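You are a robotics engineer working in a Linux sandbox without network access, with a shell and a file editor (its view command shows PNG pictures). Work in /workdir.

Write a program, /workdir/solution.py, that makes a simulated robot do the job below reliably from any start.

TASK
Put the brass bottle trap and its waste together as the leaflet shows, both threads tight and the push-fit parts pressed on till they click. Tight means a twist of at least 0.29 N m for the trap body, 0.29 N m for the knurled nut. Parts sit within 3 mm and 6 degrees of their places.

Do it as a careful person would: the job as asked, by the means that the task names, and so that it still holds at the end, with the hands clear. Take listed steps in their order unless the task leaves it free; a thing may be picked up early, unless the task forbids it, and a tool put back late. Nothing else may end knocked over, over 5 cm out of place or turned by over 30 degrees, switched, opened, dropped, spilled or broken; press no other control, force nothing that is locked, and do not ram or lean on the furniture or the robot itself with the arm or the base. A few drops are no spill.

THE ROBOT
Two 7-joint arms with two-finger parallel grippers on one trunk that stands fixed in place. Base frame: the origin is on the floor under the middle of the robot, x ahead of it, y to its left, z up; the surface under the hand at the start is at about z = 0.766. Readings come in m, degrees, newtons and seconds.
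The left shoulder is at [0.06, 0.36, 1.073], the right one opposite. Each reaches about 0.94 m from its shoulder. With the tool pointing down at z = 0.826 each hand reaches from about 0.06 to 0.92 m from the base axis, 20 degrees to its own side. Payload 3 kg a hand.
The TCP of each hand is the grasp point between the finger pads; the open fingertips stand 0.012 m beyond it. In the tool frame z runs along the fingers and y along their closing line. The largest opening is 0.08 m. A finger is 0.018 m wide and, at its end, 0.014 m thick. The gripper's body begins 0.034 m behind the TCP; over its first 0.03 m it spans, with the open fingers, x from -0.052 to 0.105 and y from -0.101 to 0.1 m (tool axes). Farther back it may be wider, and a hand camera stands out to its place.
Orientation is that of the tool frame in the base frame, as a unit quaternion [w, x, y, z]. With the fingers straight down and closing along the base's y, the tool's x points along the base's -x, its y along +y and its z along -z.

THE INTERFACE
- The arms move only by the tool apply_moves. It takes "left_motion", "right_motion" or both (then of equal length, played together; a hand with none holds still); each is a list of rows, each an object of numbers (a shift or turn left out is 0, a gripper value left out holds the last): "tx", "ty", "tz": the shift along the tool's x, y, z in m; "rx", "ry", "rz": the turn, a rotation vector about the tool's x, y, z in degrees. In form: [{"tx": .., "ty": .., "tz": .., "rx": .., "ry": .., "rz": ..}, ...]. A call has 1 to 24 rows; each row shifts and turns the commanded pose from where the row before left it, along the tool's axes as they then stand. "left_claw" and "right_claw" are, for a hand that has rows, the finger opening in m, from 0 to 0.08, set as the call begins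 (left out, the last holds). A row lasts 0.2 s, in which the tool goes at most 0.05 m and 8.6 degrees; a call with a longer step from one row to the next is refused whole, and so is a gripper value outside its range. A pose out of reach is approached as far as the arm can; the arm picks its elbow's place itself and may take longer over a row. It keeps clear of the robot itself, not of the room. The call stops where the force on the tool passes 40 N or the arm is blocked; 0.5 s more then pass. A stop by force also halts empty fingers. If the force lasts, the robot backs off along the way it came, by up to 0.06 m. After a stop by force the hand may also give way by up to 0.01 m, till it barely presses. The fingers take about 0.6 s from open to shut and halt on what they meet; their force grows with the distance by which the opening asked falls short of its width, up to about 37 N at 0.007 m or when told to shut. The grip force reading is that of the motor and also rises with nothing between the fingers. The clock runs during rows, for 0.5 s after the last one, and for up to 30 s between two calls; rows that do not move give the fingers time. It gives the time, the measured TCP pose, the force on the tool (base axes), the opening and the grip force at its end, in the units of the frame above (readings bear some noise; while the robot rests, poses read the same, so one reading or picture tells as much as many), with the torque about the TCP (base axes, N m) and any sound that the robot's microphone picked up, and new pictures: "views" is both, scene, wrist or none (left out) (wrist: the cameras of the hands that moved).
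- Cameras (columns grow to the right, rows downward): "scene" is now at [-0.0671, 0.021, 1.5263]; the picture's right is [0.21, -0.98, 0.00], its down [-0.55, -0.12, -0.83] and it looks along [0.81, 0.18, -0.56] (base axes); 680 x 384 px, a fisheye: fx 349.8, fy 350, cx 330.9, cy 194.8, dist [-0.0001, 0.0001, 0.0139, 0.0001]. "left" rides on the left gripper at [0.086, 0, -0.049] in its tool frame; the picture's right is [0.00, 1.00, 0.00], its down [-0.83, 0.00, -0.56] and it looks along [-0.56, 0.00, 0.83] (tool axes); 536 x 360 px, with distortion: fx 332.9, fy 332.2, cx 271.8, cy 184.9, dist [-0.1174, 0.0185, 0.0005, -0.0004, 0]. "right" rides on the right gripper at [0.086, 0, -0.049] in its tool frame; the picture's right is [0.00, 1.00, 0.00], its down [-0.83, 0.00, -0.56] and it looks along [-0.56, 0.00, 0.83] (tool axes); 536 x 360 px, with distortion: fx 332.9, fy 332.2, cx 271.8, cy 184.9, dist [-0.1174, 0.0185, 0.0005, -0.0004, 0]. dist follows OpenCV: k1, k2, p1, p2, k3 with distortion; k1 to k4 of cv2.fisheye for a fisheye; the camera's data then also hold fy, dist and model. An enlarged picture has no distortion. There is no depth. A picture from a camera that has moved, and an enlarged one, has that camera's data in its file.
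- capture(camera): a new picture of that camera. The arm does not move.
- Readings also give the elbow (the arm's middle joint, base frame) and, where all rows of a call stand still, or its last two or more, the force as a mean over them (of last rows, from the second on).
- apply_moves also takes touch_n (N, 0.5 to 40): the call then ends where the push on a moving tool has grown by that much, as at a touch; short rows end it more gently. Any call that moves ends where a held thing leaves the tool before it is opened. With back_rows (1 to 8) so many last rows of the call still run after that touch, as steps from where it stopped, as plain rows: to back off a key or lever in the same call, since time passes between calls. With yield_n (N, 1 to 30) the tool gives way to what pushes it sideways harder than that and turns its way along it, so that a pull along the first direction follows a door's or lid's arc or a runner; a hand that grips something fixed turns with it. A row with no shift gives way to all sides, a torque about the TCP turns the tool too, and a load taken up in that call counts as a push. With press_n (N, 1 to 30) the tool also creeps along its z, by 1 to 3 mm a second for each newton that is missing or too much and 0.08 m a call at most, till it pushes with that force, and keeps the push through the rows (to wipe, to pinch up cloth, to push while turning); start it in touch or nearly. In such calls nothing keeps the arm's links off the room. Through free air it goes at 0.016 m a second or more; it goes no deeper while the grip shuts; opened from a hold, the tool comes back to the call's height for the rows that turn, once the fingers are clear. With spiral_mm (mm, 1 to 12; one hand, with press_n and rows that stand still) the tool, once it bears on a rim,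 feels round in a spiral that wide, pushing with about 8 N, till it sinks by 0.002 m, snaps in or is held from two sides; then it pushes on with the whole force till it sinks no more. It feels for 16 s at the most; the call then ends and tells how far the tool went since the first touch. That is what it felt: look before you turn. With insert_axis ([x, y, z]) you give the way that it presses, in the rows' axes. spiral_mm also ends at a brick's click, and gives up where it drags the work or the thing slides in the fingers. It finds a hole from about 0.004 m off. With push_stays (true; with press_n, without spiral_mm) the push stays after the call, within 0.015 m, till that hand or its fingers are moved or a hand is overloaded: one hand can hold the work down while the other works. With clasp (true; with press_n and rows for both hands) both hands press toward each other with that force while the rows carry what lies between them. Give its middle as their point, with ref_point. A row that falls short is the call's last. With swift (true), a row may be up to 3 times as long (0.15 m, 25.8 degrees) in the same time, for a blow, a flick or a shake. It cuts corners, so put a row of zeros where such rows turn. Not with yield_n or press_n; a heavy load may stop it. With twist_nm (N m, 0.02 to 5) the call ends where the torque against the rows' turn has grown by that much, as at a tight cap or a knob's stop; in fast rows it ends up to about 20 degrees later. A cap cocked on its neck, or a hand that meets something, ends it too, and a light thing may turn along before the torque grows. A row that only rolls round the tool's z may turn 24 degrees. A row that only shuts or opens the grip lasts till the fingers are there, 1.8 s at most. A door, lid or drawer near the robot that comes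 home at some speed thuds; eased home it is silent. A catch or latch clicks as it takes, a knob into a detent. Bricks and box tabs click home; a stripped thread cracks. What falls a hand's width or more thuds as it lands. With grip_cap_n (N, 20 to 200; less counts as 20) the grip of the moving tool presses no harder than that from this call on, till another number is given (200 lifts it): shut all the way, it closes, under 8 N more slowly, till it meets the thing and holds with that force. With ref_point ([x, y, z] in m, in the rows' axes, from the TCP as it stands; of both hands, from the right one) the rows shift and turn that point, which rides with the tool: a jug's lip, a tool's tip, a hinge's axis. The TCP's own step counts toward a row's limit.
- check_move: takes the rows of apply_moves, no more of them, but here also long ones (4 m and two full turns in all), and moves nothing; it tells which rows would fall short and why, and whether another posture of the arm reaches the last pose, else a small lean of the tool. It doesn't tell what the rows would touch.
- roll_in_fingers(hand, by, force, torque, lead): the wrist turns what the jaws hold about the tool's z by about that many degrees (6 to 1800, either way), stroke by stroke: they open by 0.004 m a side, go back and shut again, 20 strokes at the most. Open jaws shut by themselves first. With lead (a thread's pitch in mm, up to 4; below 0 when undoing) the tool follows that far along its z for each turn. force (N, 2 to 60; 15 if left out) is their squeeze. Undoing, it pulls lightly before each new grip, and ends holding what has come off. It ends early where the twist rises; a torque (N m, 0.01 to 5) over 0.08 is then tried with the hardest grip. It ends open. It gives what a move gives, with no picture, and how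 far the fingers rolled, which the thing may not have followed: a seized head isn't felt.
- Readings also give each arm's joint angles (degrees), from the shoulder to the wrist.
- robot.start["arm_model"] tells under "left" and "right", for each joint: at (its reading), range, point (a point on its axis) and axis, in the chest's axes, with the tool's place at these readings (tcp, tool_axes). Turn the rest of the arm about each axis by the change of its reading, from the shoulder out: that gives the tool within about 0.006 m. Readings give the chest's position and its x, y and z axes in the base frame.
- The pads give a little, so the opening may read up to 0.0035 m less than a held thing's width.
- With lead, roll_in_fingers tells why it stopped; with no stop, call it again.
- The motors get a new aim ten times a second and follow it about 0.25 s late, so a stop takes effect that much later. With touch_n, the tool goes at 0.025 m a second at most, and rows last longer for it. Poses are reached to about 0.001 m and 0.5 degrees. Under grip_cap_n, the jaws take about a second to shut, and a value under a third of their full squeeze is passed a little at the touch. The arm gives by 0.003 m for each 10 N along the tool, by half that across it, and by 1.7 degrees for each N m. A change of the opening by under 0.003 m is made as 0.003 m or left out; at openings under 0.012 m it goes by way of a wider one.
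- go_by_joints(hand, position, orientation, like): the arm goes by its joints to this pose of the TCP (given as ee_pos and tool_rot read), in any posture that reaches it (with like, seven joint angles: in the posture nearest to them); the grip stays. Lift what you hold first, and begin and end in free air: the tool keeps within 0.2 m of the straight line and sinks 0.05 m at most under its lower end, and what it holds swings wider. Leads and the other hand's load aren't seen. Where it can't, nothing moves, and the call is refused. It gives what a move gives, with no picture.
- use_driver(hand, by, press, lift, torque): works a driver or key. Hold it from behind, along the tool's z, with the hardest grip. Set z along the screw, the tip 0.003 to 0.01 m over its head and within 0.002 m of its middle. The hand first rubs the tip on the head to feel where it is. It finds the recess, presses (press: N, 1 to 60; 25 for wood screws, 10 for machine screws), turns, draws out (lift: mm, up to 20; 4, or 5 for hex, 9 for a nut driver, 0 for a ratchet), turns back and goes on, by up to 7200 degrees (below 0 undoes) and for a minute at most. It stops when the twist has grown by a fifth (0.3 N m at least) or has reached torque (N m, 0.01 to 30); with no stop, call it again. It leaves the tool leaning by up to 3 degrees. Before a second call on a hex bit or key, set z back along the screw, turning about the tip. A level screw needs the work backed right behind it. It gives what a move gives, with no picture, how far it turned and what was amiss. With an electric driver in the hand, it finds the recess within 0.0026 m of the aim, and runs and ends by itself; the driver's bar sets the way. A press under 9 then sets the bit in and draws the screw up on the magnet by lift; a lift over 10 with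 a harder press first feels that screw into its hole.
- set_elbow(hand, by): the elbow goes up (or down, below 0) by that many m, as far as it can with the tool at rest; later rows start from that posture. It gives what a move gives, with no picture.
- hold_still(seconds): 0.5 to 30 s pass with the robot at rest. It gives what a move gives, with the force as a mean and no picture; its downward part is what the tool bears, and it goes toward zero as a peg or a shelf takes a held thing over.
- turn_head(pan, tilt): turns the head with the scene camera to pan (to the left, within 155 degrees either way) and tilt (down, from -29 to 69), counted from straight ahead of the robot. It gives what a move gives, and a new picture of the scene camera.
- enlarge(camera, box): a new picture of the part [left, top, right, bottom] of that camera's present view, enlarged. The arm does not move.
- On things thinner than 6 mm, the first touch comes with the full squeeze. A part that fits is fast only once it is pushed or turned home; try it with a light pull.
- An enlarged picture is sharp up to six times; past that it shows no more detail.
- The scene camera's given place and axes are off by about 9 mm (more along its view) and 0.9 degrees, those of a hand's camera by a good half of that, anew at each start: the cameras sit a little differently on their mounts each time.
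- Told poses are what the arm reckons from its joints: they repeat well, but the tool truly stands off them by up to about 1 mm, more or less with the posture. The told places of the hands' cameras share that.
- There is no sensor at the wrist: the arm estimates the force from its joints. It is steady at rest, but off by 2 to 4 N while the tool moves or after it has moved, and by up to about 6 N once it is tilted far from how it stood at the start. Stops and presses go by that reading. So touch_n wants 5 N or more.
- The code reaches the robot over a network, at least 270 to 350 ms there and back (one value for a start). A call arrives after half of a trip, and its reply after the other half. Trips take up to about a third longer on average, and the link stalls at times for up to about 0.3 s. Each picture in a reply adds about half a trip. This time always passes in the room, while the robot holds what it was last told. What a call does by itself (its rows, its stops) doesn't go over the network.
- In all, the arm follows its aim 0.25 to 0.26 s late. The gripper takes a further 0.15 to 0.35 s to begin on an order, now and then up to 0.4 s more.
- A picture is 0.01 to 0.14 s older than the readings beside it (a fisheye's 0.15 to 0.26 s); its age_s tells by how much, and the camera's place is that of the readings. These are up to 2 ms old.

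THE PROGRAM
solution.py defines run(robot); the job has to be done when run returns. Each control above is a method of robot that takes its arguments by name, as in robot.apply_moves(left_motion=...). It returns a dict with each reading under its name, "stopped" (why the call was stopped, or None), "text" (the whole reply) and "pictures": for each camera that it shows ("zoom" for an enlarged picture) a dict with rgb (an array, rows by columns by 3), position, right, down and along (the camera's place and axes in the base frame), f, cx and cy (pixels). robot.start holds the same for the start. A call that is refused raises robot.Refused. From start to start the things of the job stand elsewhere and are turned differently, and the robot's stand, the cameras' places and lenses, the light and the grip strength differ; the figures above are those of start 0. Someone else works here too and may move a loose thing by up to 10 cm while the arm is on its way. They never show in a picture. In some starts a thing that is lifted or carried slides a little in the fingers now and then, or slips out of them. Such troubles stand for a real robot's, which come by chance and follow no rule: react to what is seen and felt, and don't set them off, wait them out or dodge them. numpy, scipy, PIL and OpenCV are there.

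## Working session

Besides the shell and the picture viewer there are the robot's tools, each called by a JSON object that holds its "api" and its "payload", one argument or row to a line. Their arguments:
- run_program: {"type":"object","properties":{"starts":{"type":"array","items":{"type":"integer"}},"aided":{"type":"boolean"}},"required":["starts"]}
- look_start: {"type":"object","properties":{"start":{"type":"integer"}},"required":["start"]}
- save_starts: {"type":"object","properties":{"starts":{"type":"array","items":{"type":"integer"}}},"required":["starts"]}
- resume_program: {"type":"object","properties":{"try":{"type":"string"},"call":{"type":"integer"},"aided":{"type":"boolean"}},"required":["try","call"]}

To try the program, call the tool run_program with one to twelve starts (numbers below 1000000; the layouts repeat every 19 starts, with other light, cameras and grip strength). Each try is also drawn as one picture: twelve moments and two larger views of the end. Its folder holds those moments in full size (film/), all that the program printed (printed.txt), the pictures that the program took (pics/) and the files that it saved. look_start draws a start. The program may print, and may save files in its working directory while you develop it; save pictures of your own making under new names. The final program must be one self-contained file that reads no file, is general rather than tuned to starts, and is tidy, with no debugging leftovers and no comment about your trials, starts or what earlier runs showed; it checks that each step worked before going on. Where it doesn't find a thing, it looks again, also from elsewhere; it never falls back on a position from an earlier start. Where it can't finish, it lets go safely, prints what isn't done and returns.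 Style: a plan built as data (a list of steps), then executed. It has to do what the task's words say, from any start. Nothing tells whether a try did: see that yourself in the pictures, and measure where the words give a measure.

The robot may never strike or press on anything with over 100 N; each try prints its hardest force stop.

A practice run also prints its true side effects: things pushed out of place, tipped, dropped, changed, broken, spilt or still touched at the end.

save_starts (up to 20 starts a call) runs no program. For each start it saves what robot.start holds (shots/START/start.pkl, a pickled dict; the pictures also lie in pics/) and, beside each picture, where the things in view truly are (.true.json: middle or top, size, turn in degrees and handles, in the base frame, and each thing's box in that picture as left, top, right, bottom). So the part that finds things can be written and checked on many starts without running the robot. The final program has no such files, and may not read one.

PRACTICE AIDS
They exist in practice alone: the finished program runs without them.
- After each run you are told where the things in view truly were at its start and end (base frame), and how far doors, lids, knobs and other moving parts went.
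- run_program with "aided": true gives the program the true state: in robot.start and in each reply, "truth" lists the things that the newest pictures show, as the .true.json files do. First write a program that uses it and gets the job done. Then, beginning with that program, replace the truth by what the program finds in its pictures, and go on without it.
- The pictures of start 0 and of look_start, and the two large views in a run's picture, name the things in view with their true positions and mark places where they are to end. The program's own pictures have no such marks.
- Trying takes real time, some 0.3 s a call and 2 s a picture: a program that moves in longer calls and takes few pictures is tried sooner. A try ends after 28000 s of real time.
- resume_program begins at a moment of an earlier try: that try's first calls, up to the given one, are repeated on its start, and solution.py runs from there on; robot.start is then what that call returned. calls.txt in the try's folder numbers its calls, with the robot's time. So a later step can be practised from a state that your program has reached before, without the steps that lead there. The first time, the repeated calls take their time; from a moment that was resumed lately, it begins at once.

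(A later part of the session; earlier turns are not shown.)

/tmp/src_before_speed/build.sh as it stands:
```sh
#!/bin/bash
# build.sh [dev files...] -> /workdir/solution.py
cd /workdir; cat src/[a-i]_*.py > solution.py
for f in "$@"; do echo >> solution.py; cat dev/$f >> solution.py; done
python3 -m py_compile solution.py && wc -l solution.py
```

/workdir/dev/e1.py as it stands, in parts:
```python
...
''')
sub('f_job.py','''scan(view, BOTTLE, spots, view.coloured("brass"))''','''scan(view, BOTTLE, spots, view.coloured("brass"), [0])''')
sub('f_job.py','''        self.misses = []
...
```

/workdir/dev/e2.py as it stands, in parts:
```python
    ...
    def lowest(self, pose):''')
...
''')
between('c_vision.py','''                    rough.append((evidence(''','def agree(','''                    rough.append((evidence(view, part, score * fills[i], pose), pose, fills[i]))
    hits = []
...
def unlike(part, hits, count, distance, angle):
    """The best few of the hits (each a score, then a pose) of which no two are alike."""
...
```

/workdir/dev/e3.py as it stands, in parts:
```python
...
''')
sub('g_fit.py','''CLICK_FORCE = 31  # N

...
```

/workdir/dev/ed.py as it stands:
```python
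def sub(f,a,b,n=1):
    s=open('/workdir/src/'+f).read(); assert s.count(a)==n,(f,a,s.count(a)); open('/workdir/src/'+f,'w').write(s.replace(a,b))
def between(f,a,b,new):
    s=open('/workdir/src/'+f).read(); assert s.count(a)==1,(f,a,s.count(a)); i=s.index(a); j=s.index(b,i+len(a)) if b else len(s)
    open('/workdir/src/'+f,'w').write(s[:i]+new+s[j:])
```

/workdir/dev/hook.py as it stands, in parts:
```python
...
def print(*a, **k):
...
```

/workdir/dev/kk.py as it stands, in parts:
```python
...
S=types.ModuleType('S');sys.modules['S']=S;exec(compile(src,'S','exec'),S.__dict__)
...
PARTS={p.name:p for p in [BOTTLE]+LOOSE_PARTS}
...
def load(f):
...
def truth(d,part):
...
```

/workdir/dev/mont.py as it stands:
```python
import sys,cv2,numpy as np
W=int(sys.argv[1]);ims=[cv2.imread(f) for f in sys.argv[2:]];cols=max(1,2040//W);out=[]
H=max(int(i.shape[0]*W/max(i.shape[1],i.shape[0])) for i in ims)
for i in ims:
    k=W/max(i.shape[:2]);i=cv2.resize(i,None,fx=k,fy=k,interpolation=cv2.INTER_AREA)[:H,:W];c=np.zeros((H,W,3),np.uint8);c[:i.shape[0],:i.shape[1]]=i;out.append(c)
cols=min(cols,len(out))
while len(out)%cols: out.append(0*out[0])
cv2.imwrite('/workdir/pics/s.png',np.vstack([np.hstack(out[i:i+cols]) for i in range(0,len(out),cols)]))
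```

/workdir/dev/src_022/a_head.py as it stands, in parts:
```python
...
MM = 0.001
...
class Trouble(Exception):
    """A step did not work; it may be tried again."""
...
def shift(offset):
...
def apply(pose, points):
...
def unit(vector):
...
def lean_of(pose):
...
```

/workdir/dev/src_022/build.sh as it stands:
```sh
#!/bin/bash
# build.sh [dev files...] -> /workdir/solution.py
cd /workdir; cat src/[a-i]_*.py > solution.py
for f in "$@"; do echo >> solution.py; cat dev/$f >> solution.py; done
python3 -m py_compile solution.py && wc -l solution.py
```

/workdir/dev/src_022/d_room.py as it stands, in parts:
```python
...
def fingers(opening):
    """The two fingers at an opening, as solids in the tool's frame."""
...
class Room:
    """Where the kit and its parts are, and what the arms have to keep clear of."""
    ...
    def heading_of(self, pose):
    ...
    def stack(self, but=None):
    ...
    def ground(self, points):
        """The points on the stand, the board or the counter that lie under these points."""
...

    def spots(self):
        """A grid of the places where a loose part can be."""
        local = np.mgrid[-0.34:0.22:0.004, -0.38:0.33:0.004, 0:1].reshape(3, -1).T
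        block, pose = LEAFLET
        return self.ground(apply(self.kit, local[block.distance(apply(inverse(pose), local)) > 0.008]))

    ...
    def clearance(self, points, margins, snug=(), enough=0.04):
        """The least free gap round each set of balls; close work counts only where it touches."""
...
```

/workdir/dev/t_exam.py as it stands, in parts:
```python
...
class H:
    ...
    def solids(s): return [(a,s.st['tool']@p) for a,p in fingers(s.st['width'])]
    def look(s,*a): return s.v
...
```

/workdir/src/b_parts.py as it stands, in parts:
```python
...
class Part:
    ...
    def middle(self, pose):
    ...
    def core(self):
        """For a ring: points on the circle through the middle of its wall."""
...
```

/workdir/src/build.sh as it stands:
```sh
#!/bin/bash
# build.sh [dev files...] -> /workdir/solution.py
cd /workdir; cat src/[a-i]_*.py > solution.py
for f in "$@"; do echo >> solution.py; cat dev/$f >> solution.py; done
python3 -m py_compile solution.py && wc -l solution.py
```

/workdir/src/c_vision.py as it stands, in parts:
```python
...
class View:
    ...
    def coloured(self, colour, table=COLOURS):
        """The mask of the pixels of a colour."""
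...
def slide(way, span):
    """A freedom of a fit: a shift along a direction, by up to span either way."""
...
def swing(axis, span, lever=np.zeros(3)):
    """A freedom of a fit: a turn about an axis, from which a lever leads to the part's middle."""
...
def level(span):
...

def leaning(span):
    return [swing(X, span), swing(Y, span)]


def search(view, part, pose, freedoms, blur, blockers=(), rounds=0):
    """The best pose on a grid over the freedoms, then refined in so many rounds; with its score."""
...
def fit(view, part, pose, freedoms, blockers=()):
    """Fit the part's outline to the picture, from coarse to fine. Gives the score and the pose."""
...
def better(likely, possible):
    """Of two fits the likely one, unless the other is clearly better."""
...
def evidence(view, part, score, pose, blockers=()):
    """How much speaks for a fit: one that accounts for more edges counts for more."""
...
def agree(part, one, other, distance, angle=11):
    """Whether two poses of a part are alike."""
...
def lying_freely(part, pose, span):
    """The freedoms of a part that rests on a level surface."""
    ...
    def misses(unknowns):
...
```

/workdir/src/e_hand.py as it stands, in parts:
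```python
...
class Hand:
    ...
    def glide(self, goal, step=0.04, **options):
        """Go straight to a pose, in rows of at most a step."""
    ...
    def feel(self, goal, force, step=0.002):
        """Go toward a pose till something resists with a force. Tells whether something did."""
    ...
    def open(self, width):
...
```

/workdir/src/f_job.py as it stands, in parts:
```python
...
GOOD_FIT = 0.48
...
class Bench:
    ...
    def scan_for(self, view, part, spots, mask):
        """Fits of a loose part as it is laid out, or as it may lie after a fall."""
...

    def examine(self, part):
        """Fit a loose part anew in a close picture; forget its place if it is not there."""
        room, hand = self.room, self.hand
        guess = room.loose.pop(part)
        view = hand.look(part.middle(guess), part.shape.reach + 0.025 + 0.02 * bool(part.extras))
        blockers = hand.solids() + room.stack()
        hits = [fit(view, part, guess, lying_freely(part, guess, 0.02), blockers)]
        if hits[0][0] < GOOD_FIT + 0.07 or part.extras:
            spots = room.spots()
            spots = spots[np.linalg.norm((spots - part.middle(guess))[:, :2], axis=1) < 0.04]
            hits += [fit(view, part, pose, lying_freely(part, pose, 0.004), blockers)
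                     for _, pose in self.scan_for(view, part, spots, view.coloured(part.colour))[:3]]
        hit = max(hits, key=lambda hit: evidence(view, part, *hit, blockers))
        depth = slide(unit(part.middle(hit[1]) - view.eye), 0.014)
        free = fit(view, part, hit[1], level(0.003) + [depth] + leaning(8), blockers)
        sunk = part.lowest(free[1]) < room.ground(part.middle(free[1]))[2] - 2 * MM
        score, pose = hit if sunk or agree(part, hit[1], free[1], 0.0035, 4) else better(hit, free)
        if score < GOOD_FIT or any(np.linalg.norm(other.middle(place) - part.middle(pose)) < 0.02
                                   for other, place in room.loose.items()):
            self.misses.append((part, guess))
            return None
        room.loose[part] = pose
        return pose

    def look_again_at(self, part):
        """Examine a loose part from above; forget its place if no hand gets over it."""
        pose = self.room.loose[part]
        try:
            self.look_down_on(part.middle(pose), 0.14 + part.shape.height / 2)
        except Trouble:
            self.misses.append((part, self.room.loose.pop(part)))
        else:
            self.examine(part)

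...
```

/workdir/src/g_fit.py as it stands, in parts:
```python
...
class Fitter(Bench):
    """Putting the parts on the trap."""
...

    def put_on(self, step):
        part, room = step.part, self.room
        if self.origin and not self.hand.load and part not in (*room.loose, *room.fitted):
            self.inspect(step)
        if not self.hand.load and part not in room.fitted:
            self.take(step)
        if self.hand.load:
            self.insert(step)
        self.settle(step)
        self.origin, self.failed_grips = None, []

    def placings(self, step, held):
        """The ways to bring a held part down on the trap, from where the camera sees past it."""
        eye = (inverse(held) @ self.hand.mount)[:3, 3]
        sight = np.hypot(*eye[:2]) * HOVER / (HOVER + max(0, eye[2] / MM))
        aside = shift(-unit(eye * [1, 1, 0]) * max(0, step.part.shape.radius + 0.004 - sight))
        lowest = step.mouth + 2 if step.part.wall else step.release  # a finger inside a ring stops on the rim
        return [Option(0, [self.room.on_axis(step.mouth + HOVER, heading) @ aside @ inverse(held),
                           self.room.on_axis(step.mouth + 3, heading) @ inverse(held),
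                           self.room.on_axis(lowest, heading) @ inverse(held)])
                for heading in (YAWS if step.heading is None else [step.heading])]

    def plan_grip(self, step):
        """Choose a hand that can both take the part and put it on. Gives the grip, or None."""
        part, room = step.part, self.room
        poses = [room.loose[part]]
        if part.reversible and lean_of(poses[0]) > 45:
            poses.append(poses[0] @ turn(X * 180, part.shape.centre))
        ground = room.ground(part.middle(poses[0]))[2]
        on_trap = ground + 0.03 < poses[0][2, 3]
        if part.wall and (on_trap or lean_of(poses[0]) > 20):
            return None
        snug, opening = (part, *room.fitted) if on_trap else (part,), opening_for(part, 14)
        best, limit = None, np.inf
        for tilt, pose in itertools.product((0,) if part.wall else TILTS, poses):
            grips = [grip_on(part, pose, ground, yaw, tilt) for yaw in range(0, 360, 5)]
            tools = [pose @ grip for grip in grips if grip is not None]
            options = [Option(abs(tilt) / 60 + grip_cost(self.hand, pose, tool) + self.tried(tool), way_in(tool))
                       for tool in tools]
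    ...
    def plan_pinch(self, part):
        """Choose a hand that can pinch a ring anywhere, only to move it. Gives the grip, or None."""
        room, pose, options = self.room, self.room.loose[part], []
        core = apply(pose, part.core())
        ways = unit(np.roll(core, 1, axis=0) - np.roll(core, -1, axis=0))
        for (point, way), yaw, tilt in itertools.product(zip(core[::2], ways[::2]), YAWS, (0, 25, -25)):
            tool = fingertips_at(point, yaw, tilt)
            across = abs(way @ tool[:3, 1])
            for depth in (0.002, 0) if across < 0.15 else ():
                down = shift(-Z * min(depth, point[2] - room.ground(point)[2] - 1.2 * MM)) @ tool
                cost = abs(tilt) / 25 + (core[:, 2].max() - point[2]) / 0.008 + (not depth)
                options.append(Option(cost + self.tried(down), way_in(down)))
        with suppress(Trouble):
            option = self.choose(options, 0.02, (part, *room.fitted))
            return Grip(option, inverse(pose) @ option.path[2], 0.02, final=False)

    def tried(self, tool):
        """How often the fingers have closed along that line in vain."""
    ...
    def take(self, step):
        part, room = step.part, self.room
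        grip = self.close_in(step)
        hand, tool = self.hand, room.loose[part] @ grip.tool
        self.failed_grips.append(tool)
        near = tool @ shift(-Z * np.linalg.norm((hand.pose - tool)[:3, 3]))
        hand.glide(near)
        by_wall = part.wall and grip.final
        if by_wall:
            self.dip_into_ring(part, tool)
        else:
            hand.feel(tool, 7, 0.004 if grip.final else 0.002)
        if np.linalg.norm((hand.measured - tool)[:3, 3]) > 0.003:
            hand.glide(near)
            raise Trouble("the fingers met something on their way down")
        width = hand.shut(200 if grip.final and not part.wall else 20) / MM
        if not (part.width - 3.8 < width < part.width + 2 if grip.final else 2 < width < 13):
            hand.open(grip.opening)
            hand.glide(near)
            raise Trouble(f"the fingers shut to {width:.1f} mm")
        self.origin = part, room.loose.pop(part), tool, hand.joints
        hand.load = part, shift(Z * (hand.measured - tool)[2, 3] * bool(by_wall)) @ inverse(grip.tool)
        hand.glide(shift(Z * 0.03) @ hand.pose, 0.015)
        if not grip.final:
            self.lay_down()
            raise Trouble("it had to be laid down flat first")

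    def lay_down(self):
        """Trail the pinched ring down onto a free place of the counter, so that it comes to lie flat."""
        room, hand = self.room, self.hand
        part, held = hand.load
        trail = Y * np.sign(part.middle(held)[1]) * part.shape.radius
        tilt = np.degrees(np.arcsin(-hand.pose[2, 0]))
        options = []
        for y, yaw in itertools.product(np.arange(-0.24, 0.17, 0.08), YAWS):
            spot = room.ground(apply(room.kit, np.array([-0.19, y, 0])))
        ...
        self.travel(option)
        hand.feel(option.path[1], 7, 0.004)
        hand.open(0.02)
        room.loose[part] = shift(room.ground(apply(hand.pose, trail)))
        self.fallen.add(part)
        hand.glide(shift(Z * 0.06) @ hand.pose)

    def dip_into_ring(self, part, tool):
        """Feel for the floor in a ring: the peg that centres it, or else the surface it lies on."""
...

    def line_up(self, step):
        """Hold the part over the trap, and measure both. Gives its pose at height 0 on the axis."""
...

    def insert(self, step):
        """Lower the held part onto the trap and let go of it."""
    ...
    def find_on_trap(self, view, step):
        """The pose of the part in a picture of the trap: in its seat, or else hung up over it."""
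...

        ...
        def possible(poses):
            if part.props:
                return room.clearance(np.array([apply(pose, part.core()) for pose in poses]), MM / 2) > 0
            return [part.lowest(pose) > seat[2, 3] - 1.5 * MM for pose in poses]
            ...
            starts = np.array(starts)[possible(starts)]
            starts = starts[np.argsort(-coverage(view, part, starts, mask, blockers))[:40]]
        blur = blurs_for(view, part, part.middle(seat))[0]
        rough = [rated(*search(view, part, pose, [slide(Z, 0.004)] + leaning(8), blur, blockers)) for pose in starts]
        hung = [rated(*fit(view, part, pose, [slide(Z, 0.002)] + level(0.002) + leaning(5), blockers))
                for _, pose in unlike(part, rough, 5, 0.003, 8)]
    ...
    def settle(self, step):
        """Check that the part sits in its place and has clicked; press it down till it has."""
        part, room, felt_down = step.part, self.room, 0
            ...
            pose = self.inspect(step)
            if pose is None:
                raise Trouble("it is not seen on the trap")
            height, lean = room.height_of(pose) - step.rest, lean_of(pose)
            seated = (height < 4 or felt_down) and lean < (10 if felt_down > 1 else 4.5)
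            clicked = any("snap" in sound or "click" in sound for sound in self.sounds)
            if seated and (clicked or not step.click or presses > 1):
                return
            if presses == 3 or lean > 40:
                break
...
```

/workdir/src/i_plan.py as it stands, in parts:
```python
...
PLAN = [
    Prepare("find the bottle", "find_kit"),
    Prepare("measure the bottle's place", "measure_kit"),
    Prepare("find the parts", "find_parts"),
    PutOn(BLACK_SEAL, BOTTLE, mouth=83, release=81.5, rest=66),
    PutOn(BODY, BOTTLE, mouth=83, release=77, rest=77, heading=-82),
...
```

```bash
cd /workdir/dev; python3 - <<'E'
from ed import *
between('g_fit.py','    def put_on(self, step):','    def placings','''    def put_on(self, step):
        astray = self.origin and not self.hand.load and step.part not in self.room.loose
        if not (astray and self.settle(step)):
            if not self.hand.load:
                self.take(step)
            self.insert(step)
            if not self.settle(step):
                raise Trouble("it is not seen on the trap")
        self.origin, self.failed_grips = None, []

''')
sub('g_fit.py','''        """Check that the part sits in its place and has clicked; press it down till it has."""''','''        """Press a part down till it sits in its place and has clicked. Tells whether it is on the trap."""''')
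sub('g_fit.py','''            if pose is None:
                raise Trouble("it is not seen on the trap")
            height''','''            if pose is None:
                return False
            height''')
sub('g_fit.py','''presses > 1):
                return
''','''presses > 1):
                return True
''')
between('g_fit.py','    def dip_into_ring(self, part, tool):','    def line_up','''    def dip_into_ring(self, tool):
        """Put a finger into a ring, down to the peg that centres it if there is one."""
        hand = self.hand
        hand.feel(shift(Z * 0.003) @ tool, 7, 0.004)
        hand.feel(shift(-Z * 0.005) @ tool, 7, 0.0015)
        if (tool - hand.measured)[2, 3] > 1.5 * MM:
            hand.glide(tool)

''')
sub('g_fit.py','self.dip_into_ring(part, tool)','self.dip_into_ring(tool)')
sub('g_fit.py','''        hand.feel(option.path[1], 7, 0.004)
        hand.open(0.02)
        room.loose[part] = shift(room.ground(apply(hand.pose, trail)))
''','''        with suppress(Trouble):
            hand.feel(option.path[1], 7, 0.004)
        hand.open(0.02)
        room.loose[part] = shift(room.ground(apply(option.path[1], trail)))
''')
sub('c_vision.py','''def leaning(span):
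    return [swing(X, span), swing(Y, span)]''','''def leaning(pose, span):
    return [swing(pose[:3, 0], span), swing(pose[:3, 1], span)]''')
sub('g_fit.py','''[slide(Z, 0.004)] + leaning(8), blur, blockers)) for pose in starts]''','''[slide(Z, 0.004)] + leaning(pose, 10), blur, blockers))
                 for pose in starts]''')
sub('g_fit.py','level(0.002) + leaning(5)','level(0.002) + leaning(pose, 5)')
between('f_job.py','    def examine(self, part):','    def look_again_at','''    def examine(self, part):
        """Fit a loose part anew in a close picture; forget its place if it is not there."""
        room, hand = self.room, self.hand
        guess = room.loose.pop(part)
        view = hand.look(part.middle(guess), part.shape.reach + 0.025 + 0.02 * bool(part.extras))
        blockers = hand.solids() + room.stack()

        def freed(score, pose):
            """A fit that takes no surface for granted, if that is clearly better."""
            depth = slide(unit(part.middle(pose) - view.eye), 0.014)
            free = fit(view, part, pose, level(0.003) + [depth] + leaning(pose, 8), blockers)
            unfit = room.rise_of(part, free[1]) < -2 * MM or agree(part, pose, free[1], 0.0035, 4)
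            return (score, pose) if unfit else better((score, pose), free)

        aloft = room.rise_of(part, guess) > 0.012
        freedoms = level(0.004) + leaning(guess, 12) if aloft else lying_freely(part, guess, 0.02)
        hits = [freed(*fit(view, part, guess, freedoms, blockers))]
        if hits[0][0] < GOOD_FIT + 0.07 * (not aloft) or part.extras:
            spots = room.spots()
            spots = spots[np.linalg.norm((spots - part.middle(guess))[:, :2], axis=1) < 0.04]
            hits += [freed(*fit(view, part, pose, lying_freely(part, pose, 0.004), blockers))
                     for _, pose in self.scan_for(view, part, spots, view.coloured(part.colour))[:3]]
        score, pose = max(hits, key=lambda hit: evidence(view, part, *hit, blockers))
        if score < GOOD_FIT or any(np.linalg.norm(other.middle(place) - part.middle(pose)) < 0.02
                                   for other, place in room.loose.items()):
            self.misses.append((part, guess))
            return None
        room.loose[part] = pose
        return pose

''')
sub('d_room.py','''    def spots(self):''','''    def rise_of(self, part, pose):
        """How far a part is off the ground."""
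        return part.lowest(pose) - self.ground(part.middle(pose))[2]

    def spots(self):''')
sub('g_fit.py','''        on_trap = ground + 0.03 < poses[0][2, 3]
''','''        on_trap = room.rise_of(part, poses[0]) > 0.03
''')
E
python3 t_exam.py '023_start6/k006*,023_start6/k0124,023_start6/k016*,023_start6/k019*,023_start9/k00[5-9]*' all fallen;  python3 t_insp.py '023*' black | cut -c1-170
```

```text
023_start6/k0063 black  2.6s guess [642.2 192.  787.5] l24 -> [641.3 192.2 787.5] l24 was [641.3 192.2 787.5] l24 TRUE ([0.648, 0.195, 0.785], 163) 0.67
023_start6/k0065 black  0.4s guess [641.3 192.2 787.5] l24 -> [648.3 193.8 783.9] l17 was [647.9 193.7 784.2] l17 TRUE ([0.648, 0.195, 0.785], 163) 0.71
023_start6/k0069 black  0.5s guess [647.9 193.7 784.2] l17 -> [647.3 192.8 784.2] l17 was [647.3 192.8 784.2] l17 TRUE ([0.648, 0.195, 0.785], 163) 0.69
023_start6/k0124 black  0.4s guess [678.  152.8 833.4] l74 -> [677.  149.2 833.4] l84 was [692.8 153.3 811. ] l80 TRUE ([0.679, 0.151, 0.83], 96) 0.69
023_start6/k0162 black  0.4s guess [677.5 150.8 832.7] l82 -> [676.  149.6 832.7] l84 was [677.5 150.  832.7] l82 TRUE ([0.679, 0.151, 0.83], 96) 0.69
023_start6/k0164 black  0.4s guess [677.5 150.  832.7] l82 -> [681.4 150.  825.9] l85 was [681.3 150.1 826. ] l84 TRUE ([0.679, 0.151, 0.83], 96) 0.69
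023_start6/k0167 black  0.4s guess [681.3 150.1 826. ] l84 -> [681.5 149.9 826. ] l84 was [681.5 149.9 826. ] l84 TRUE ([0.679, 0.151, 0.83], 96) 0.62
023_start6/k0169 black  0.5s guess [681.5 149.9 826. ] l84 -> [682.  149.9 826. ] l84 was [681.9 149.9 826. ] l84 TRUE ([0.679, 0.151, 0.83], 96) 0.63
023_start6/k0192 black  1.8s guess [468.1 123.7 792.2] l80 -> [487.2 126.1 768.1] l0 was [487.2 126.1 768.1] l0 TRUE ([0.488, 0.128, 0.768], 180) 0.77
023_start6/k0195 black  0.4s guess [487.2 126.1 768.1] l0 -> [487.5 126.7 768.1] l0 was [487.5 126.7 768.1] l0 TRUE ([0.488, 0.128, 0.768], 180) 0.76
023_start6/k0197 black  0.4s guess [487.5 126.7 768.1] l0 -> [487.  126.7 768.1] l0 was [487.  126.7 768.1] l0 TRUE ([0.488, 0.128, 0.768], 180) 0.78
023_start9/k0058 black  3.5s guess [677.4  98.2 834.9] l83 -> [681.3 100.4 823. ] l81 was [677.4  99.  834.9] l83 TRUE ([0.675, 0.099, 0.836], 81) 0.60
023_start9/k0060 black  3.0s guess [677.4  99.  834.9] l83 -> [701.5 107.3 811.5] l80 was [701.5 107.3 811.5] l80 TRUE ([0.675, 0.099, 0.836], 81) 0.74
023_start9/k0063 black  0.5s guess [701.5 107.3 811.5] l80 -> [676.9  99.9 834.3] l82 was [676.7  99.5 835.7] l82 TRUE ([0.675, 0.099, 0.836], 81) 0.69
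023_start9/k0065 black  0.5s guess [676.7  99.5 835.7] l82 -> [676.8  98.7 835.7] l82 was [676.8  98.7 835.7] l82 TRUE ([0.675, 0.099, 0.836], 81) 0.66
023_start9/k0067 black  0.4s guess [676.8  98.7 835.7] l82 -> [677.   98.8 835.7] l82 was [677.   98.8 835.7] l82 TRUE ([0.675, 0.099, 0.836], 81) 0.67
023_start9/k0085 black  0.3s guess [520.3  90.6 768.6] l0 -> [491.3  86.6 769.3] l1 was [491.4  86.2 768.6] l0 TRUE ([0.49, 0.087, 0.768], 0) 0.78
023_start9/k0087 black  0.3s guess [491.4  86.2 768.6] l0 -> [491.3  86.2 768.6] l0 was [491.3  86.2 768.6] l0 TRUE ([0.49, 0.087, 0.768], 0) 0.78
023_start9/k0089 black  0.3s guess [491.3  86.2 768.6] l0 -> [490.9  86.4 768.6] l0 was [490.9  86.4 768.6] l0 TRUE ([0.49, 0.087, 0.768], 0) 0.76
023_start3/k0051 black  6.0s seat 0.14 0.59 -> [583.58 -26.88 856.35] lean 25 h 12.8 TRUE ([0.583, -0.027, 0.854], 25)
023_start3/k0061 black  5.5s seat 0.30 0.66 -> [584.73 -24.78 852.65] lean 14 h 8.9 TRUE ([0.583, -0.025, 0.852], 16)
023_start3/k0069 black  6.0s seat 0.60 0.54 -> [583.5  -23.84 844.75] lean 0 h 0.9 TRUE ([0.582, -0.025, 0.843], 0)
023_start5/k0051 black  6.4s seat 0.59 0.60 -> [680.99  25.75 845.37] lean 0 h 2.3 TRUE ([0.682, 0.025, 0.843], 0)
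023_start5/k0052 black  5.9s seat 0.60 0.60 -> [681.01  25.77 845.67] lean 0 h 2.6 TRUE ([0.682, 0.025, 0.843], 0)
023_start6/k0052 black  6.6s seat 0.00 0.27 -> None TRUE ([0.648, 0.195, 0.785], 163)
023_start6/k0054 black  6.0s seat 0.03 0.03 -> None TRUE ([0.648, 0.195, 0.785], 163)
023_start6/k0118 black  5.6s seat 0.19 0.58 -> [679.04 148.91 828.26] lean 84 h -12.6 TRUE ([0.679, 0.151, 0.83], 96)
023_start6/k0120 black  5.3s seat 0.00 0.78 -> [678.49 149.51 830.42] lean 84 h -10.4 TRUE ([0.679, 0.151, 0.83], 96)
023_start6/k0121 black  5.1s seat 0.00 0.77 -> [678.46 149.37 830.77] lean 84 h -10.1 TRUE ([0.679, 0.151, 0.83], 96)
023_start6/k0157 black  5.4s seat 0.12 0.57 -> [678.77 149.16 829.86] lean 85 h -11.0 TRUE ([0.679, 0.151, 0.83], 96)
023_start6/k0159 black  5.3s seat 0.00 0.78 -> [678.27 148.8  831.59] lean 84 h -9.3 TRUE ([0.679, 0.151, 0.83], 96)
023_start6/k0160 black  5.3s seat 0.00 0.77 -> [678.48 149.52 830.54] lean 84 h -10.3 TRUE ([0.679, 0.151, 0.83], 96)
023_start6/k0181 black  5.1s seat 0.00 0.00 -> None TRUE ([0.488, 0.128, 0.768], 180)
023_start6/k0183 black  5.9s seat 0.00 0.00 -> None TRUE ([0.488, 0.128, 0.768], 180)
023_start6/k0213 black  4.9s seat 0.00 0.00 -> None TRUE ([0.596, 0.122, 0.777], 180)
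023_start6/k0215 black  5.0s seat 0.00 0.00 -> None TRUE ([0.596, 0.122, 0.777], 180)
023_start6/k0250 black  5.2s seat 0.47 0.65 -> [683.05 122.22 852.05] lean 14 h 9.0 TRUE ([0.683, 0.125, 0.853], 165)
023_start6/k0251 black  5.5s seat 0.40 0.66 -> [683.19 122.24 852.18] lean 13 h 9.1 TRUE ([0.683, 0.125, 0.853], 165)
023_start6/k0260 black  4.9s seat 0.71 0.71 -> [682.86 123.35 844.61] lean 0 h 1.5 TRUE ([0.683, 0.125, 0.843], 180)
023_start7/k0052 black  5.5s seat 0.61 0.72 -> [580.42  26.02 853.71] lean 21 h 10.3 TRUE ([0.582, 0.025, 0.853], 18)
023_start7/k0063 black  5.0s seat 0.71 0.62 -> [581.58  24.88 845.81] lean 0 h 2.2 TRUE ([0.583, 0.025, 0.843], 0)
023_start8/k0051 black  5.5s seat 0.21 0.62 -> [635.32  75.74 853.05] lean 21 h 10.1 TRUE ([0.634, 0.076, 0.853], 22)
023_start8/k0052 black  5.2s seat 0.28 0.27 -> None TRUE ([0.634, 0.076, 0.853], 22)
023_start8/k0062 black  5.5s seat 0.65 0.64 -> [634.11  74.87 845.69] lean 0 h 2.6 TRUE ([0.633, 0.075, 0.843], 0)
023_start9/k0052 black  6.2s seat 0.10 0.62 -> [676.11  98.07 837.29] lean 82 h -4.2 TRUE ([0.675, 0.099, 0.836], 81)
023_start9/k0053 black  6.4s seat 0.12 0.62 -> [675.73  98.23 837.97] lean 82 h -3.5 TRUE ([0.675, 0.099, 0.836], 81)
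023_start9/k0055 black  5.5s seat 0.02 0.75 -> [676.22  98.89 837.38] lean 82 h -4.1 TRUE ([0.675, 0.099, 0.836], 81)
023_start9/k0105 black  5.1s seat 0.55 0.78 -> [684.38  75.54 853.85] lean 27 h 10.5 TRUE ([0.683, 0.077, 0.854], 25)
023_start9/k0115 black  5.7s seat 0.72 0.70 -> [684.89  73.92 845.51] lean 0 h 1.9 TRUE ([0.683, 0.074, 0.843], 0)
```

```bash
cd /workdir/dev; cat > t_perch.py <<'E'
from kk import *
import sys
class H:
    def __init__(s,st): s.st=st
    def solids(s): return [(a,s.st['tool']@p) for a,p in fingers(s.st['width'])]
for f in sys.argv[1:]:
    d=load('/workdir/runs/%s_inspect.pkl'%f);part=PARTS[d['part']];v=d['view'];st=d['state']
    b=Fitter.__new__(Fitter);b.room=Room(st['kit']);b.room.fitted={PARTS[a]:T for a,T in st['fitted'].items()};b.hand=H(st)
    step=[s for s in PLAN if isinstance(s,PutOn) and s.part is part][0]
    P=lambda T:'%s l%.0f h%.0f'%((part.middle(T)*1e3).round(1),lean_of(T),heading_of(T[:3,2]))
    def un(p,hits,*a):
        o=np.argsort([-h[0] for h in hits]);print([(int(i),round(hits[i][0],2)) for i in o[:12]])
        r=unlike(p,hits,*a)
        for h in r: print('  rough %.2f'%h[0],P(h[1]))
        return r
    def ff(view,p,*a,**k):
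        h=fit(view,p,*a,**k)
        if p is part: print('  fit %.2f'%h[0],P(h[1]),b.room.clearance(apply(h[1],part.core())[None],MM/2)*1e3)
        return h
    S.unlike=un;S.fit=ff;b.find_on_trap(v,step);print(truth(d,part))
E
python3 t_perch.py 023_start8/k0052 023_start8/k0051
```

```text
  fit 0.51 [633.   75.7 846. ] l0 h0 [1.52]
[(14, 0.65), (11, 0.63), (24, np.float64(0.61)), (4, np.float64(0.6)), (12, np.float64(0.6)), (22, 0.6), (32, np.float64(0.57)), (15, 0.56), (13, np.float64(0.55)), (17, np.float64(0.46)), (30, np.float64(0.42)), (27, np.float64(0.39))]
  rough 0.65 [633.8  75.  850.9] l25 h29
  rough 0.63 [635.7  75.  852.5] l15 h29
  rough 0.42 [633.6  74.5 853.9] l1 h-120
  rough 0.39 [634.2  74.6 849.7] l21 h-69
  rough 0.35 [621.2  52.9 830.2] l84 h-120
  fit 0.62 [635.9  75.2 852. ] l20 h38 [-0.1]
  fit 0.63 [635.7  75.2 851.8] l19 h40 [-0.08]
  fit 0.57 [633.6  75.1 845.3] l6 h142 [1.6]
  fit 0.41 [633.3  74.5 846.3] l17 h-84 [-0.5]
  fit 0.27 [620.9  51.9 828.7] l83 h-119 [1.1]
{'name': 'black seal', 'centre': [0.634, 0.076, 0.853], 'size': [0.053, 0.053, 0.005], 'yaw': -110.0, 'tilt': 22, 'foot_top_z': [0.838, 0.869]}
  fit 0.63 [634.4  73.5 836.3] l0 h0 [-0.5]
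[(35, 0.66), (15, 0.64), (4, np.float64(0.64)), (25, 0.63), (9, 0.62), (13, 0.62), (18, 0.6), (36, 0.59), (27, np.float64(0.57)), (12, np.float64(0.47)), (24, np.float64(0.43)), (23, np.float64(0.4))]
  rough 0.66 [634.   74.9 851. ] l25 h36
  rough 0.64 [635.5  76.1 852.5] l17 h40
  rough 0.62 [636.   74.9 849.2] l15 h29
  rough 0.43 [633.8  74.5 854. ] l1 h-120
  rough 0.40 [634.4  74.6 849.7] l21 h-69
  fit 0.61 [635.7  75.1 851.9] l19 h38 [0.14]
  fit 0.62 [635.3  75.7 853. ] l21 h38 [1.12]
  fit 0.59 [636.   74.9 851.2] l19 h38 [-0.2]
  fit 0.55 [633.2  75.3 846.1] l5 h126 [1.3]
  fit 0.40 [633.3  74.5 846. ] l18 h-83 [-0.5]
{'name': 'black seal', 'centre': [0.634, 0.076, 0.853], 'size': [0.053, 0.053, 0.005], 'yaw': -110.0, 'tilt': 22, 'foot_top_z': [0.838, 0.869]}
```

```bash
cd /workdir/dev; python3 - <<'E'
from ed import *
sub('g_fit.py','for pose in poses]), MM / 2) > 0','for pose in poses]), MM / 10) > 0')
sub('g_fit.py','blockers))[:40]]','blockers))[:50]]')
E
python3 t_insp.py '02[123]*' black,blue,white | cut -c1-170 | awk '{print}' > /tmp/insp_rings.txt; python3 - <<'E'
import re,numpy as np
for l in open('/tmp/insp_rings.txt'):
    m=re.search(r'-> (None|\[([^\]]*)\] lean (\d+) h (\S+)) TRUE (None|\(\[([^\]]*)\], (\d+)\))',l)
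    if not m or m[5]=='None': print('??',l.strip());continue
    t=np.array([float(x) for x in m[6].split(',')])*1e3;tl=int(m[7]);tl=min(tl,180-tl)
    if m[1]=='None':
        if t[2]>800: print('MISS',l.strip())
    else:
        p=np.array([float(x) for x in m[2].split()])
        if np.linalg.norm(p-t)>4 or abs(int(m[3])-tl)>4: print('OFF ',l.strip())
E
wc -l /tmp/insp_rings.txt
```

```text
OFF  021_start2/k0171 blue w 8.3s seat 0.58 0.69 -> [585.03 127.03 915.47] lean 8 h 1.1 TRUE ([0.584, 0.125, 0.915], 0)
OFF  022_start127/k0049 black  6.4s seat 0.19 0.66 -> [596.86   6.13 831.6 ] lean 82 h -9.4 TRUE ([0.596, 0.002, 0.836], 82)
OFF  022_start127/k0133 black  6.1s seat 0.25 0.67 -> [597.82   3.54 831.95] lean 82 h -9.1 TRUE ([0.596, 0.002, 0.836], 82)
OFF  022_start127/k0134 black  5.9s seat 0.23 0.67 -> [597.66   3.47 832.35] lean 82 h -8.7 TRUE ([0.596, 0.002, 0.836], 82)
OFF  022_start127/k0139 black  5.6s seat 0.21 0.67 -> [598.02   3.58 831.81] lean 82 h -9.3 TRUE ([0.596, 0.002, 0.836], 82)
OFF  022_start127/k0140 black  5.9s seat 0.23 0.68 -> [597.7    3.34 832.41] lean 82 h -8.6 TRUE ([0.596, 0.002, 0.836], 82)
77 /tmp/insp_rings.txt
```

```bash
cd /workdir; sed -i 's/^_DROPS = .*/_DROPS = {WASHER: 1, WHITE_SEAL: 2}/; s/^_UNTIL = .*/_UNTIL = None/; s/^_LIMIT = .*/_LIMIT = 2000/; s/^TRIES = .*/TRIES = 9/' dev/drop.py; src/build.sh hook.py drop.py; rm -rf dev/src_024; cp -r src dev/src_024
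```

```text
1973 solution.py
```

{"api": "run_program", "payload": {
  "starts": [1,20,4,13,14,11],
  "aided": true
}}

```text
start 1: the program ran to its end; ended at 1075 s after 472 calls; force stops 0; side effects: none; picture: runs/024_start1/film.png
truly, at the start (base frame, m): black seal middle [0.528, 0.21, 0.785], turned -90.0 degrees; inlet tube middle [0.758, 0.185, 0.83], turned -90.0 degrees; blue washer middle [0.605, 0.22, 0.786], turned -90.0 degrees; white seal middle [0.533, -0.14, 0.786], turned -90.0 degrees; hair catcher middle [0.432, 0.1, 0.777], turned 178.0 degrees; trap body middle [0.683, 0.224, 0.808], turned -90.0 degrees; knurled nut middle [0.62, -0.115, 0.784], turned -90.0 degrees; waste body middle [0.533, -0.05, 0.8], turned -90.0 degrees; waste flange middle [0.533, -0.23, 0.784], turned -90.0 degrees; waste dome middle [0.62, -0.205, 0.783], turned -90.0 degrees; wad of toilet paper middle [0.53, 0.338, 0.783], turned 8.0 degrees; wad of toilet paper middle [0.624, 0.328, 0.785], turned 121.0 degrees; lid middle [0.6, 0.41, 0.814], turned -90.0 degrees; trap bottle middle [0.583, 0.075, 0.816], turned -90.0 degrees; face cream jar middle [0.6, 0.41, 0.791], turned -90.0 degrees; bottle trap leaflet middle [0.735, -0.085, 0.923], turned -90.0 degrees
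truly, at the end (base frame, m): black seal middle [0.583, 0.075, 0.843], turned -99.0 degrees; inlet tube middle [0.583, 0.075, 0.923], turned -82.0 degrees; blue washer middle [0.583, 0.076, 0.915], turned -171.0 degrees; white seal middle [0.583, 0.076, 1.009], turned -109.0 degrees; trap body middle [0.583, 0.059, 0.879], turned -90.0 degrees; knurled nut middle [0.583, 0.075, 0.912], turned -48.0 degrees; waste body middle [0.583, 0.075, 0.987], turned -92.0 degrees; waste flange middle [0.583, 0.075, 1.009], turned -61.0 degrees; waste dome middle [0.583, 0.076, 1.035], turned -40.0 degrees; wad of toilet paper middle [0.53, 0.338, 0.783], turned 8.0 degrees; toothbrush middle [0.52, 0.48, 0.774], turned 92.0 degrees; lid middle [0.6, 0.41, 0.814], turned -90.0 degrees; face cream jar middle [0.6, 0.41, 0.791], turned -90.0 degrees; wad of toilet paper middle [0.624, 0.328, 0.785], turned 121.0 degrees; nail brush middle [0.62, 0.56, 0.783], turned -100.0 degrees
truly, parts that move: top centre drawer slides from 0 (shut) to 420 (open) mm: 0 at the start, 0 to 0 on the way, 0 at the end
Trying to put the blue washer on the inlet tube: it slipped out of the fingers
Trying to put the white seal on the waste body: it slipped out of the fingers
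The trap is put together.

start 20: the program ran to its end; ended at 999 s after 437 calls; force stops 0; side effects: none; picture: runs/024_start20/film.png
truly, at the start (base frame, m): black seal middle [0.528, 0.21, 0.785], turned -90.0 degrees; inlet tube middle [0.758, 0.185, 0.83], turned -90.0 degrees; blue washer middle [0.605, 0.22, 0.786], turned -90.0 degrees; white seal middle [0.533, -0.14, 0.786], turned -90.0 degrees; hair catcher middle [0.432, 0.1, 0.777], turned 178.0 degrees; trap body middle [0.683, 0.224, 0.808], turned -90.0 degrees; knurled nut middle [0.62, -0.115, 0.784], turned -90.0 degrees; waste body middle [0.533, -0.05, 0.8], turned -90.0 degrees; waste flange middle [0.533, -0.23, 0.784], turned -90.0 degrees; waste dome middle [0.62, -0.205, 0.783], turned -90.0 degrees; wad of toilet paper middle [0.53, 0.338, 0.783], turned 8.0 degrees; bottle trap leaflet middle [0.735, -0.085, 0.923], turned -90.0 degrees; lid middle [0.6, 0.41, 0.814], turned -90.0 degrees; wad of toilet paper middle [0.624, 0.328, 0.785], turned 121.0 degrees; face cream jar middle [0.6, 0.41, 0.791], turned -90.0 degrees; toothbrush middle [0.52, 0.48, 0.774], turned 92.0 degrees
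truly, at the end (base frame, m): black seal middle [0.583, 0.074, 0.843], turned -101.0 degrees; inlet tube middle [0.583, 0.075, 0.923], turned -50.0 degrees; blue washer middle [0.583, 0.075, 0.915], turned -143.0 degrees; white seal middle [0.568, -0.017, 0.778], turned 48.0 degrees; hair catcher middle [0.583, 0.074, 1.018], turned -80.0 degrees; trap body middle [0.582, 0.059, 0.879], turned -92.0 degrees; knurled nut middle [0.583, 0.075, 0.912], turned -52.0 degrees; waste body middle [0.583, 0.075, 0.987], turned -82.0 degrees; waste flange middle [0.583, 0.075, 1.009], turned -61.0 degrees; waste dome middle [0.583, 0.074, 1.035], turned -30.0 degrees; wad of toilet paper middle [0.53, 0.338, 0.783], turned 8.0 degrees; toothbrush middle [0.52, 0.48, 0.774], turned 92.0 degrees; lid middle [0.6, 0.41, 0.814], turned -90.0 degrees; face cream jar middle [0.6, 0.41, 0.791], turned -90.0 degrees; wad of toilet paper middle [0.624, 0.328, 0.785], turned 121.0 degrees; nail brush middle [0.62, 0.56, 0.783], turned -100.0 degrees
truly, parts that move: top centre drawer slides from 0 (shut) to 420 (open) mm: 0 at the start, 0 to 0 on the way, 0 at the end
Trying to put the white seal on the waste body: it slipped out of the fingers
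The trap is put together.

start 4: the program ran to its end; ended at 855 s after 372 calls; force stops 0; side effects: none; picture: runs/024_start4/film.png
truly, at the start (base frame, m): black seal middle [0.528, 0.21, 0.785], turned -90.0 degrees; inlet tube middle [0.758, 0.185, 0.83], turned -90.0 degrees; blue washer middle [0.605, 0.22, 0.786], turned -90.0 degrees; white seal middle [0.533, -0.14, 0.786], turned -90.0 degrees; hair catcher middle [0.618, -0.04, 0.793], turned -90.0 degrees; trap body middle [0.683, 0.224, 0.808], turned -90.0 degrees; knurled nut middle [0.62, -0.115, 0.784], turned -90.0 degrees; waste body middle [0.533, -0.05, 0.8], turned -90.0 degrees; waste flange middle [0.533, -0.23, 0.784], turned -90.0 degrees; waste dome middle [0.62, -0.205, 0.783], turned -90.0 degrees; lid middle [0.6, 0.41, 0.814], turned -90.0 degrees; wad of toilet paper middle [0.624, 0.328, 0.785], turned 121.0 degrees; wad of toilet paper middle [0.53, 0.338, 0.783], turned 8.0 degrees; face cream jar middle [0.6, 0.41, 0.791], turned -90.0 degrees; salts scoop middle [0.715, 0.43, 0.781], turned 85.0 degrees; toothbrush middle [0.52, 0.48, 0.774], turned 92.0 degrees
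truly, at the end (base frame, m): black seal middle [0.584, 0.075, 0.843], turned -91.0 degrees; inlet tube middle [0.584, 0.075, 0.923], turned -99.0 degrees; blue washer middle [0.584, 0.074, 0.915], turned -166.0 degrees; white seal middle [0.584, 0.075, 1.009], turned -94.0 degrees; trap body middle [0.584, 0.059, 0.879], turned -90.0 degrees; knurled nut middle [0.584, 0.075, 0.912], turned -60.0 degrees; waste body middle [0.584, 0.075, 0.987], turned -88.0 degrees; waste flange middle [0.584, 0.075, 1.009], turned -60.0 degrees; waste dome middle [0.585, 0.075, 1.035], turned -30.0 degrees; wad of toilet paper middle [0.53, 0.338, 0.783], turned 8.0 degrees; toothbrush middle [0.52, 0.48, 0.774], turned 92.0 degrees; lid middle [0.6, 0.41, 0.814], turned -90.0 degrees; face cream jar middle [0.6, 0.41, 0.791], turned -90.0 degrees; wad of toilet paper middle [0.624, 0.328, 0.785], turned 121.0 degrees; nail brush middle [0.62, 0.56, 0.783], turned -100.0 degrees
Trying to put the inlet tube on the trap body: the left hand finds no way back
Trying to put the blue washer on the inlet tube: it slipped out of the fingers
The trap is put together.

start 13: the program ran to its end; ended at 755 s after 283 calls; force stops 0; side effects: none; picture: runs/024_start13/film.png
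truly, at the start (base frame, m): black seal middle [0.528, 0.16, 0.785], turned -90.0 degrees; inlet tube middle [0.758, 0.135, 0.83], turned -90.0 degrees; blue washer middle [0.605, 0.17, 0.786], turned -90.0 degrees; white seal middle [0.533, -0.19, 0.786], turned -90.0 degrees; hair catcher middle [0.618, -0.09, 0.793], turned -90.0 degrees; trap body middle [0.683, 0.174, 0.808], turned -90.0 degrees; knurled nut middle [0.62, -0.165, 0.784], turned -90.0 degrees; waste body middle [0.533, -0.1, 0.8], turned -90.0 degrees; waste flange middle [0.533, -0.28, 0.784], turned -90.0 degrees; waste dome middle [0.62, -0.255, 0.783], turned -90.0 degrees; wad of toilet paper middle [0.624, 0.278, 0.785], turned 121.0 degrees; lid middle [0.6, 0.36, 0.814], turned -90.0 degrees; bottle trap leaflet middle [0.735, -0.135, 0.923], turned -90.0 degrees; measuring jug middle [0.855, 0.245, 0.838], turned -94.0 degrees; face cream jar middle [0.6, 0.36, 0.791], turned -90.0 degrees; wad of toilet paper middle [0.53, 0.288, 0.783], turned 8.0 degrees
truly, at the end (base frame, m): black seal middle [0.582, 0.025, 0.843], turned -108.0 degrees; inlet tube middle [0.583, 0.025, 0.923], turned -63.0 degrees; blue washer middle [0.583, 0.024, 0.915], turned -148.0 degrees; white seal middle [0.533, -0.19, 0.786], turned -90.0 degrees; hair catcher middle [0.618, -0.09, 0.793], turned -90.0 degrees; trap body middle [0.584, 0.009, 0.879], turned -88.0 degrees; knurled nut middle [0.62, -0.165, 0.784], turned -90.0 degrees; waste body middle [0.533, -0.1, 0.8], turned -90.0 degrees; waste flange middle [0.533, -0.28, 0.784], turned -90.0 degrees; waste dome middle [0.62, -0.255, 0.783], turned -90.0 degrees; toothbrush middle [0.52, 0.43, 0.774], turned 92.0 degrees; wad of toilet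 paper middle [0.53, 0.288, 0.783], turned 8.0 degrees; lid middle [0.6, 0.36, 0.814], turned -90.0 degrees; face cream jar middle [0.6, 0.36, 0.791], turned -90.0 degrees; nail brush middle [0.62, 0.51, 0.783], turned -100.0 degrees; sponge middle [0.54, 0.63, 0.782]
Trying to put the blue washer on the inlet tube: it does not go down to its seat
Trying to put the blue washer on the inlet tube: no hand gets at it
Trying to put the blue washer on the inlet tube: no hand gets at it
Trying to put the blue washer on the inlet tube: no hand gets at it
Trying to put the blue washer on the inlet tube: no hand gets at it
Trying to put the blue washer on the inlet tube: no hand gets at it
Trying to put the blue washer on the inlet tube: no hand gets at it
Trying to put the blue washer on the inlet tube: no hand gets at it
Trying to put the blue washer on the inlet tube: no hand gets at it
Not done: put the blue washer on the inlet tube; put the knurled nut on the inlet tube; screw the knurled nut tight; put the waste body on the inlet tube till it clicks; put the white seal on the waste body; put the flange on the waste body till it clicks; put the hair catcher on the flange; put the dome on the hair catcher till it clicks

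start 14: the program ran to its end; ended at 750 s after 299 calls; force stops 0; side effects: none; picture: runs/024_start14/film.png
truly, at the start (base frame, m): black seal middle [0.578, 0.21, 0.785], turned -90.0 degrees; inlet tube middle [0.808, 0.185, 0.83], turned -90.0 degrees; blue washer middle [0.655, 0.22, 0.786], turned -90.0 degrees; white seal middle [0.583, -0.14, 0.786], turned -90.0 degrees; hair catcher middle [0.668, -0.04, 0.793], turned -90.0 degrees; trap body middle [0.733, 0.224, 0.808], turned -90.0 degrees; knurled nut middle [0.67, -0.115, 0.784], turned -90.0 degrees; waste body middle [0.583, -0.05, 0.8], turned -90.0 degrees; waste flange middle [0.583, -0.23, 0.784], turned -90.0 degrees; waste dome middle [0.67, -0.205, 0.783], turned -90.0 degrees; wad of toilet paper middle [0.58, 0.338, 0.783], turned 8.0 degrees; lid middle [0.65, 0.41, 0.814], turned -90.0 degrees; wad of toilet paper middle [0.674, 0.328, 0.785], turned 121.0 degrees; face cream jar middle [0.65, 0.41, 0.791], turned -90.0 degrees; toothbrush middle [0.57, 0.48, 0.774], turned 92.0 degrees; trap bottle middle [0.633, 0.075, 0.816], turned -90.0 degrees
truly, at the end (base frame, m): black seal middle [0.633, 0.075, 0.843], turned -109.0 degrees; inlet tube middle [0.633, 0.075, 0.923], turned -70.0 degrees; blue washer middle [0.633, 0.074, 0.915], turned -85.0 degrees; white seal middle [0.583, -0.14, 0.786], turned -90.0 degrees; hair catcher middle [0.668, -0.04, 0.793], turned -90.0 degrees; trap body middle [0.632, 0.06, 0.879], turned -92.0 degrees; knurled nut middle [0.679, -0.086, 0.784], turned -90.0 degrees; waste body middle [0.583, -0.05, 0.8], turned -90.0 degrees; waste flange middle [0.583, -0.23, 0.784], turned -90.0 degrees; waste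 dome middle [0.67, -0.205, 0.783], turned -90.0 degrees; toothbrush middle [0.57, 0.48, 0.774], turned 92.0 degrees; wad of toilet paper middle [0.58, 0.338, 0.783], turned 8.0 degrees; lid middle [0.65, 0.41, 0.814], turned -90.0 degrees; face cream jar middle [0.65, 0.41, 0.791], turned -90.0 degrees
Trying to put the blue washer on the inlet tube: it slipped out of the fingers
Trying to put the knurled nut on the inlet tube: no hand gets at it
Trying to put the knurled nut on the inlet tube: no hand gets at it
Trying to put the knurled nut on the inlet tube: no hand gets at it
Trying to put the knurled nut on the inlet tube: no hand gets at it
Trying to put the knurled nut on the inlet tube: no hand gets at it
Trying to put the knurled nut on the inlet tube: no hand gets at it
Trying to put the knurled nut on the inlet tube: no hand gets at it
Trying to put the knurled nut on the inlet tube: no hand gets at it
Trying to put the knurled nut on the inlet tube: no hand gets at it
Not done: put the knurled nut on the inlet tube; screw the knurled nut tight; put the waste body on the inlet tube till it clicks; put the white seal on the waste body; put the flange on the waste body till it clicks; put the hair catcher on the flange; put the dome on the hair catcher till it clicks

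start 11: the program ran to its end; ended at 1178 s after 468 calls; force stops 0; side effects: none; picture: runs/024_start11/film.png
truly, at the start (base frame, m): black seal middle [0.628, 0.16, 0.785], turned -90.0 degrees; inlet tube middle [0.858, 0.135, 0.83], turned -90.0 degrees; blue washer middle [0.705, 0.17, 0.786], turned -90.0 degrees; white seal middle [0.633, -0.19, 0.786], turned -90.0 degrees; hair catcher middle [0.718, -0.09, 0.793], turned -90.0 degrees; trap body middle [0.783, 0.174, 0.808], turned -90.0 degrees; knurled nut middle [0.72, -0.165, 0.784], turned -90.0 degrees; waste body middle [0.633, -0.1, 0.8], turned -90.0 degrees; waste flange middle [0.633, -0.28, 0.784], turned -90.0 degrees; waste dome middle [0.72, -0.255, 0.783], turned -90.0 degrees; wad of toilet paper middle [0.63, 0.288, 0.783], turned 8.0 degrees; lid middle [0.7, 0.36, 0.814], turned -90.0 degrees; wad of toilet paper middle [0.724, 0.278, 0.785], turned 121.0 degrees; face cream jar middle [0.7, 0.36, 0.791], turned -90.0 degrees; toothbrush middle [0.62, 0.43, 0.774], turned 92.0 degrees; trap bottle middle [0.683, 0.025, 0.816], turned -90.0 degrees
truly, at the end (base frame, m): black seal middle [0.682, 0.026, 0.843], turned -110.0 degrees; inlet tube middle [0.683, 0.026, 0.923], turned -70.0 degrees; blue washer middle [0.683, 0.026, 0.915], turned 126.0 degrees; white seal middle [0.683, 0.025, 1.009], turned -117.0 degrees; hair catcher middle [0.683, 0.026, 1.018], turned -10.0 degrees; trap body middle [0.682, 0.01, 0.879], turned -93.0 degrees; knurled nut middle [0.683, 0.026, 0.912], turned -62.0 degrees; waste body middle [0.683, 0.026, 0.987], turned -98.0 degrees; waste flange middle [0.683, 0.026, 1.009], turned -60.0 degrees; waste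 dome middle [0.683, 0.026, 1.035], turned -60.0 degrees; toothbrush middle [0.62, 0.43, 0.774], turned 92.0 degrees; wad of toilet paper middle [0.63, 0.288, 0.783], turned 8.0 degrees
truly, parts that move: top centre drawer slides from 0 (shut) to 420 (open) mm: 0 at the start, 0 to 0 on the way, 0 at the end
Trying to put the blue washer on the inlet tube: it slipped out of the fingers
Trying to put the white seal on the waste body: it slipped out of the fingers
Trying to put the white seal on the waste body: it slipped out of the fingers
The trap is put together.
```

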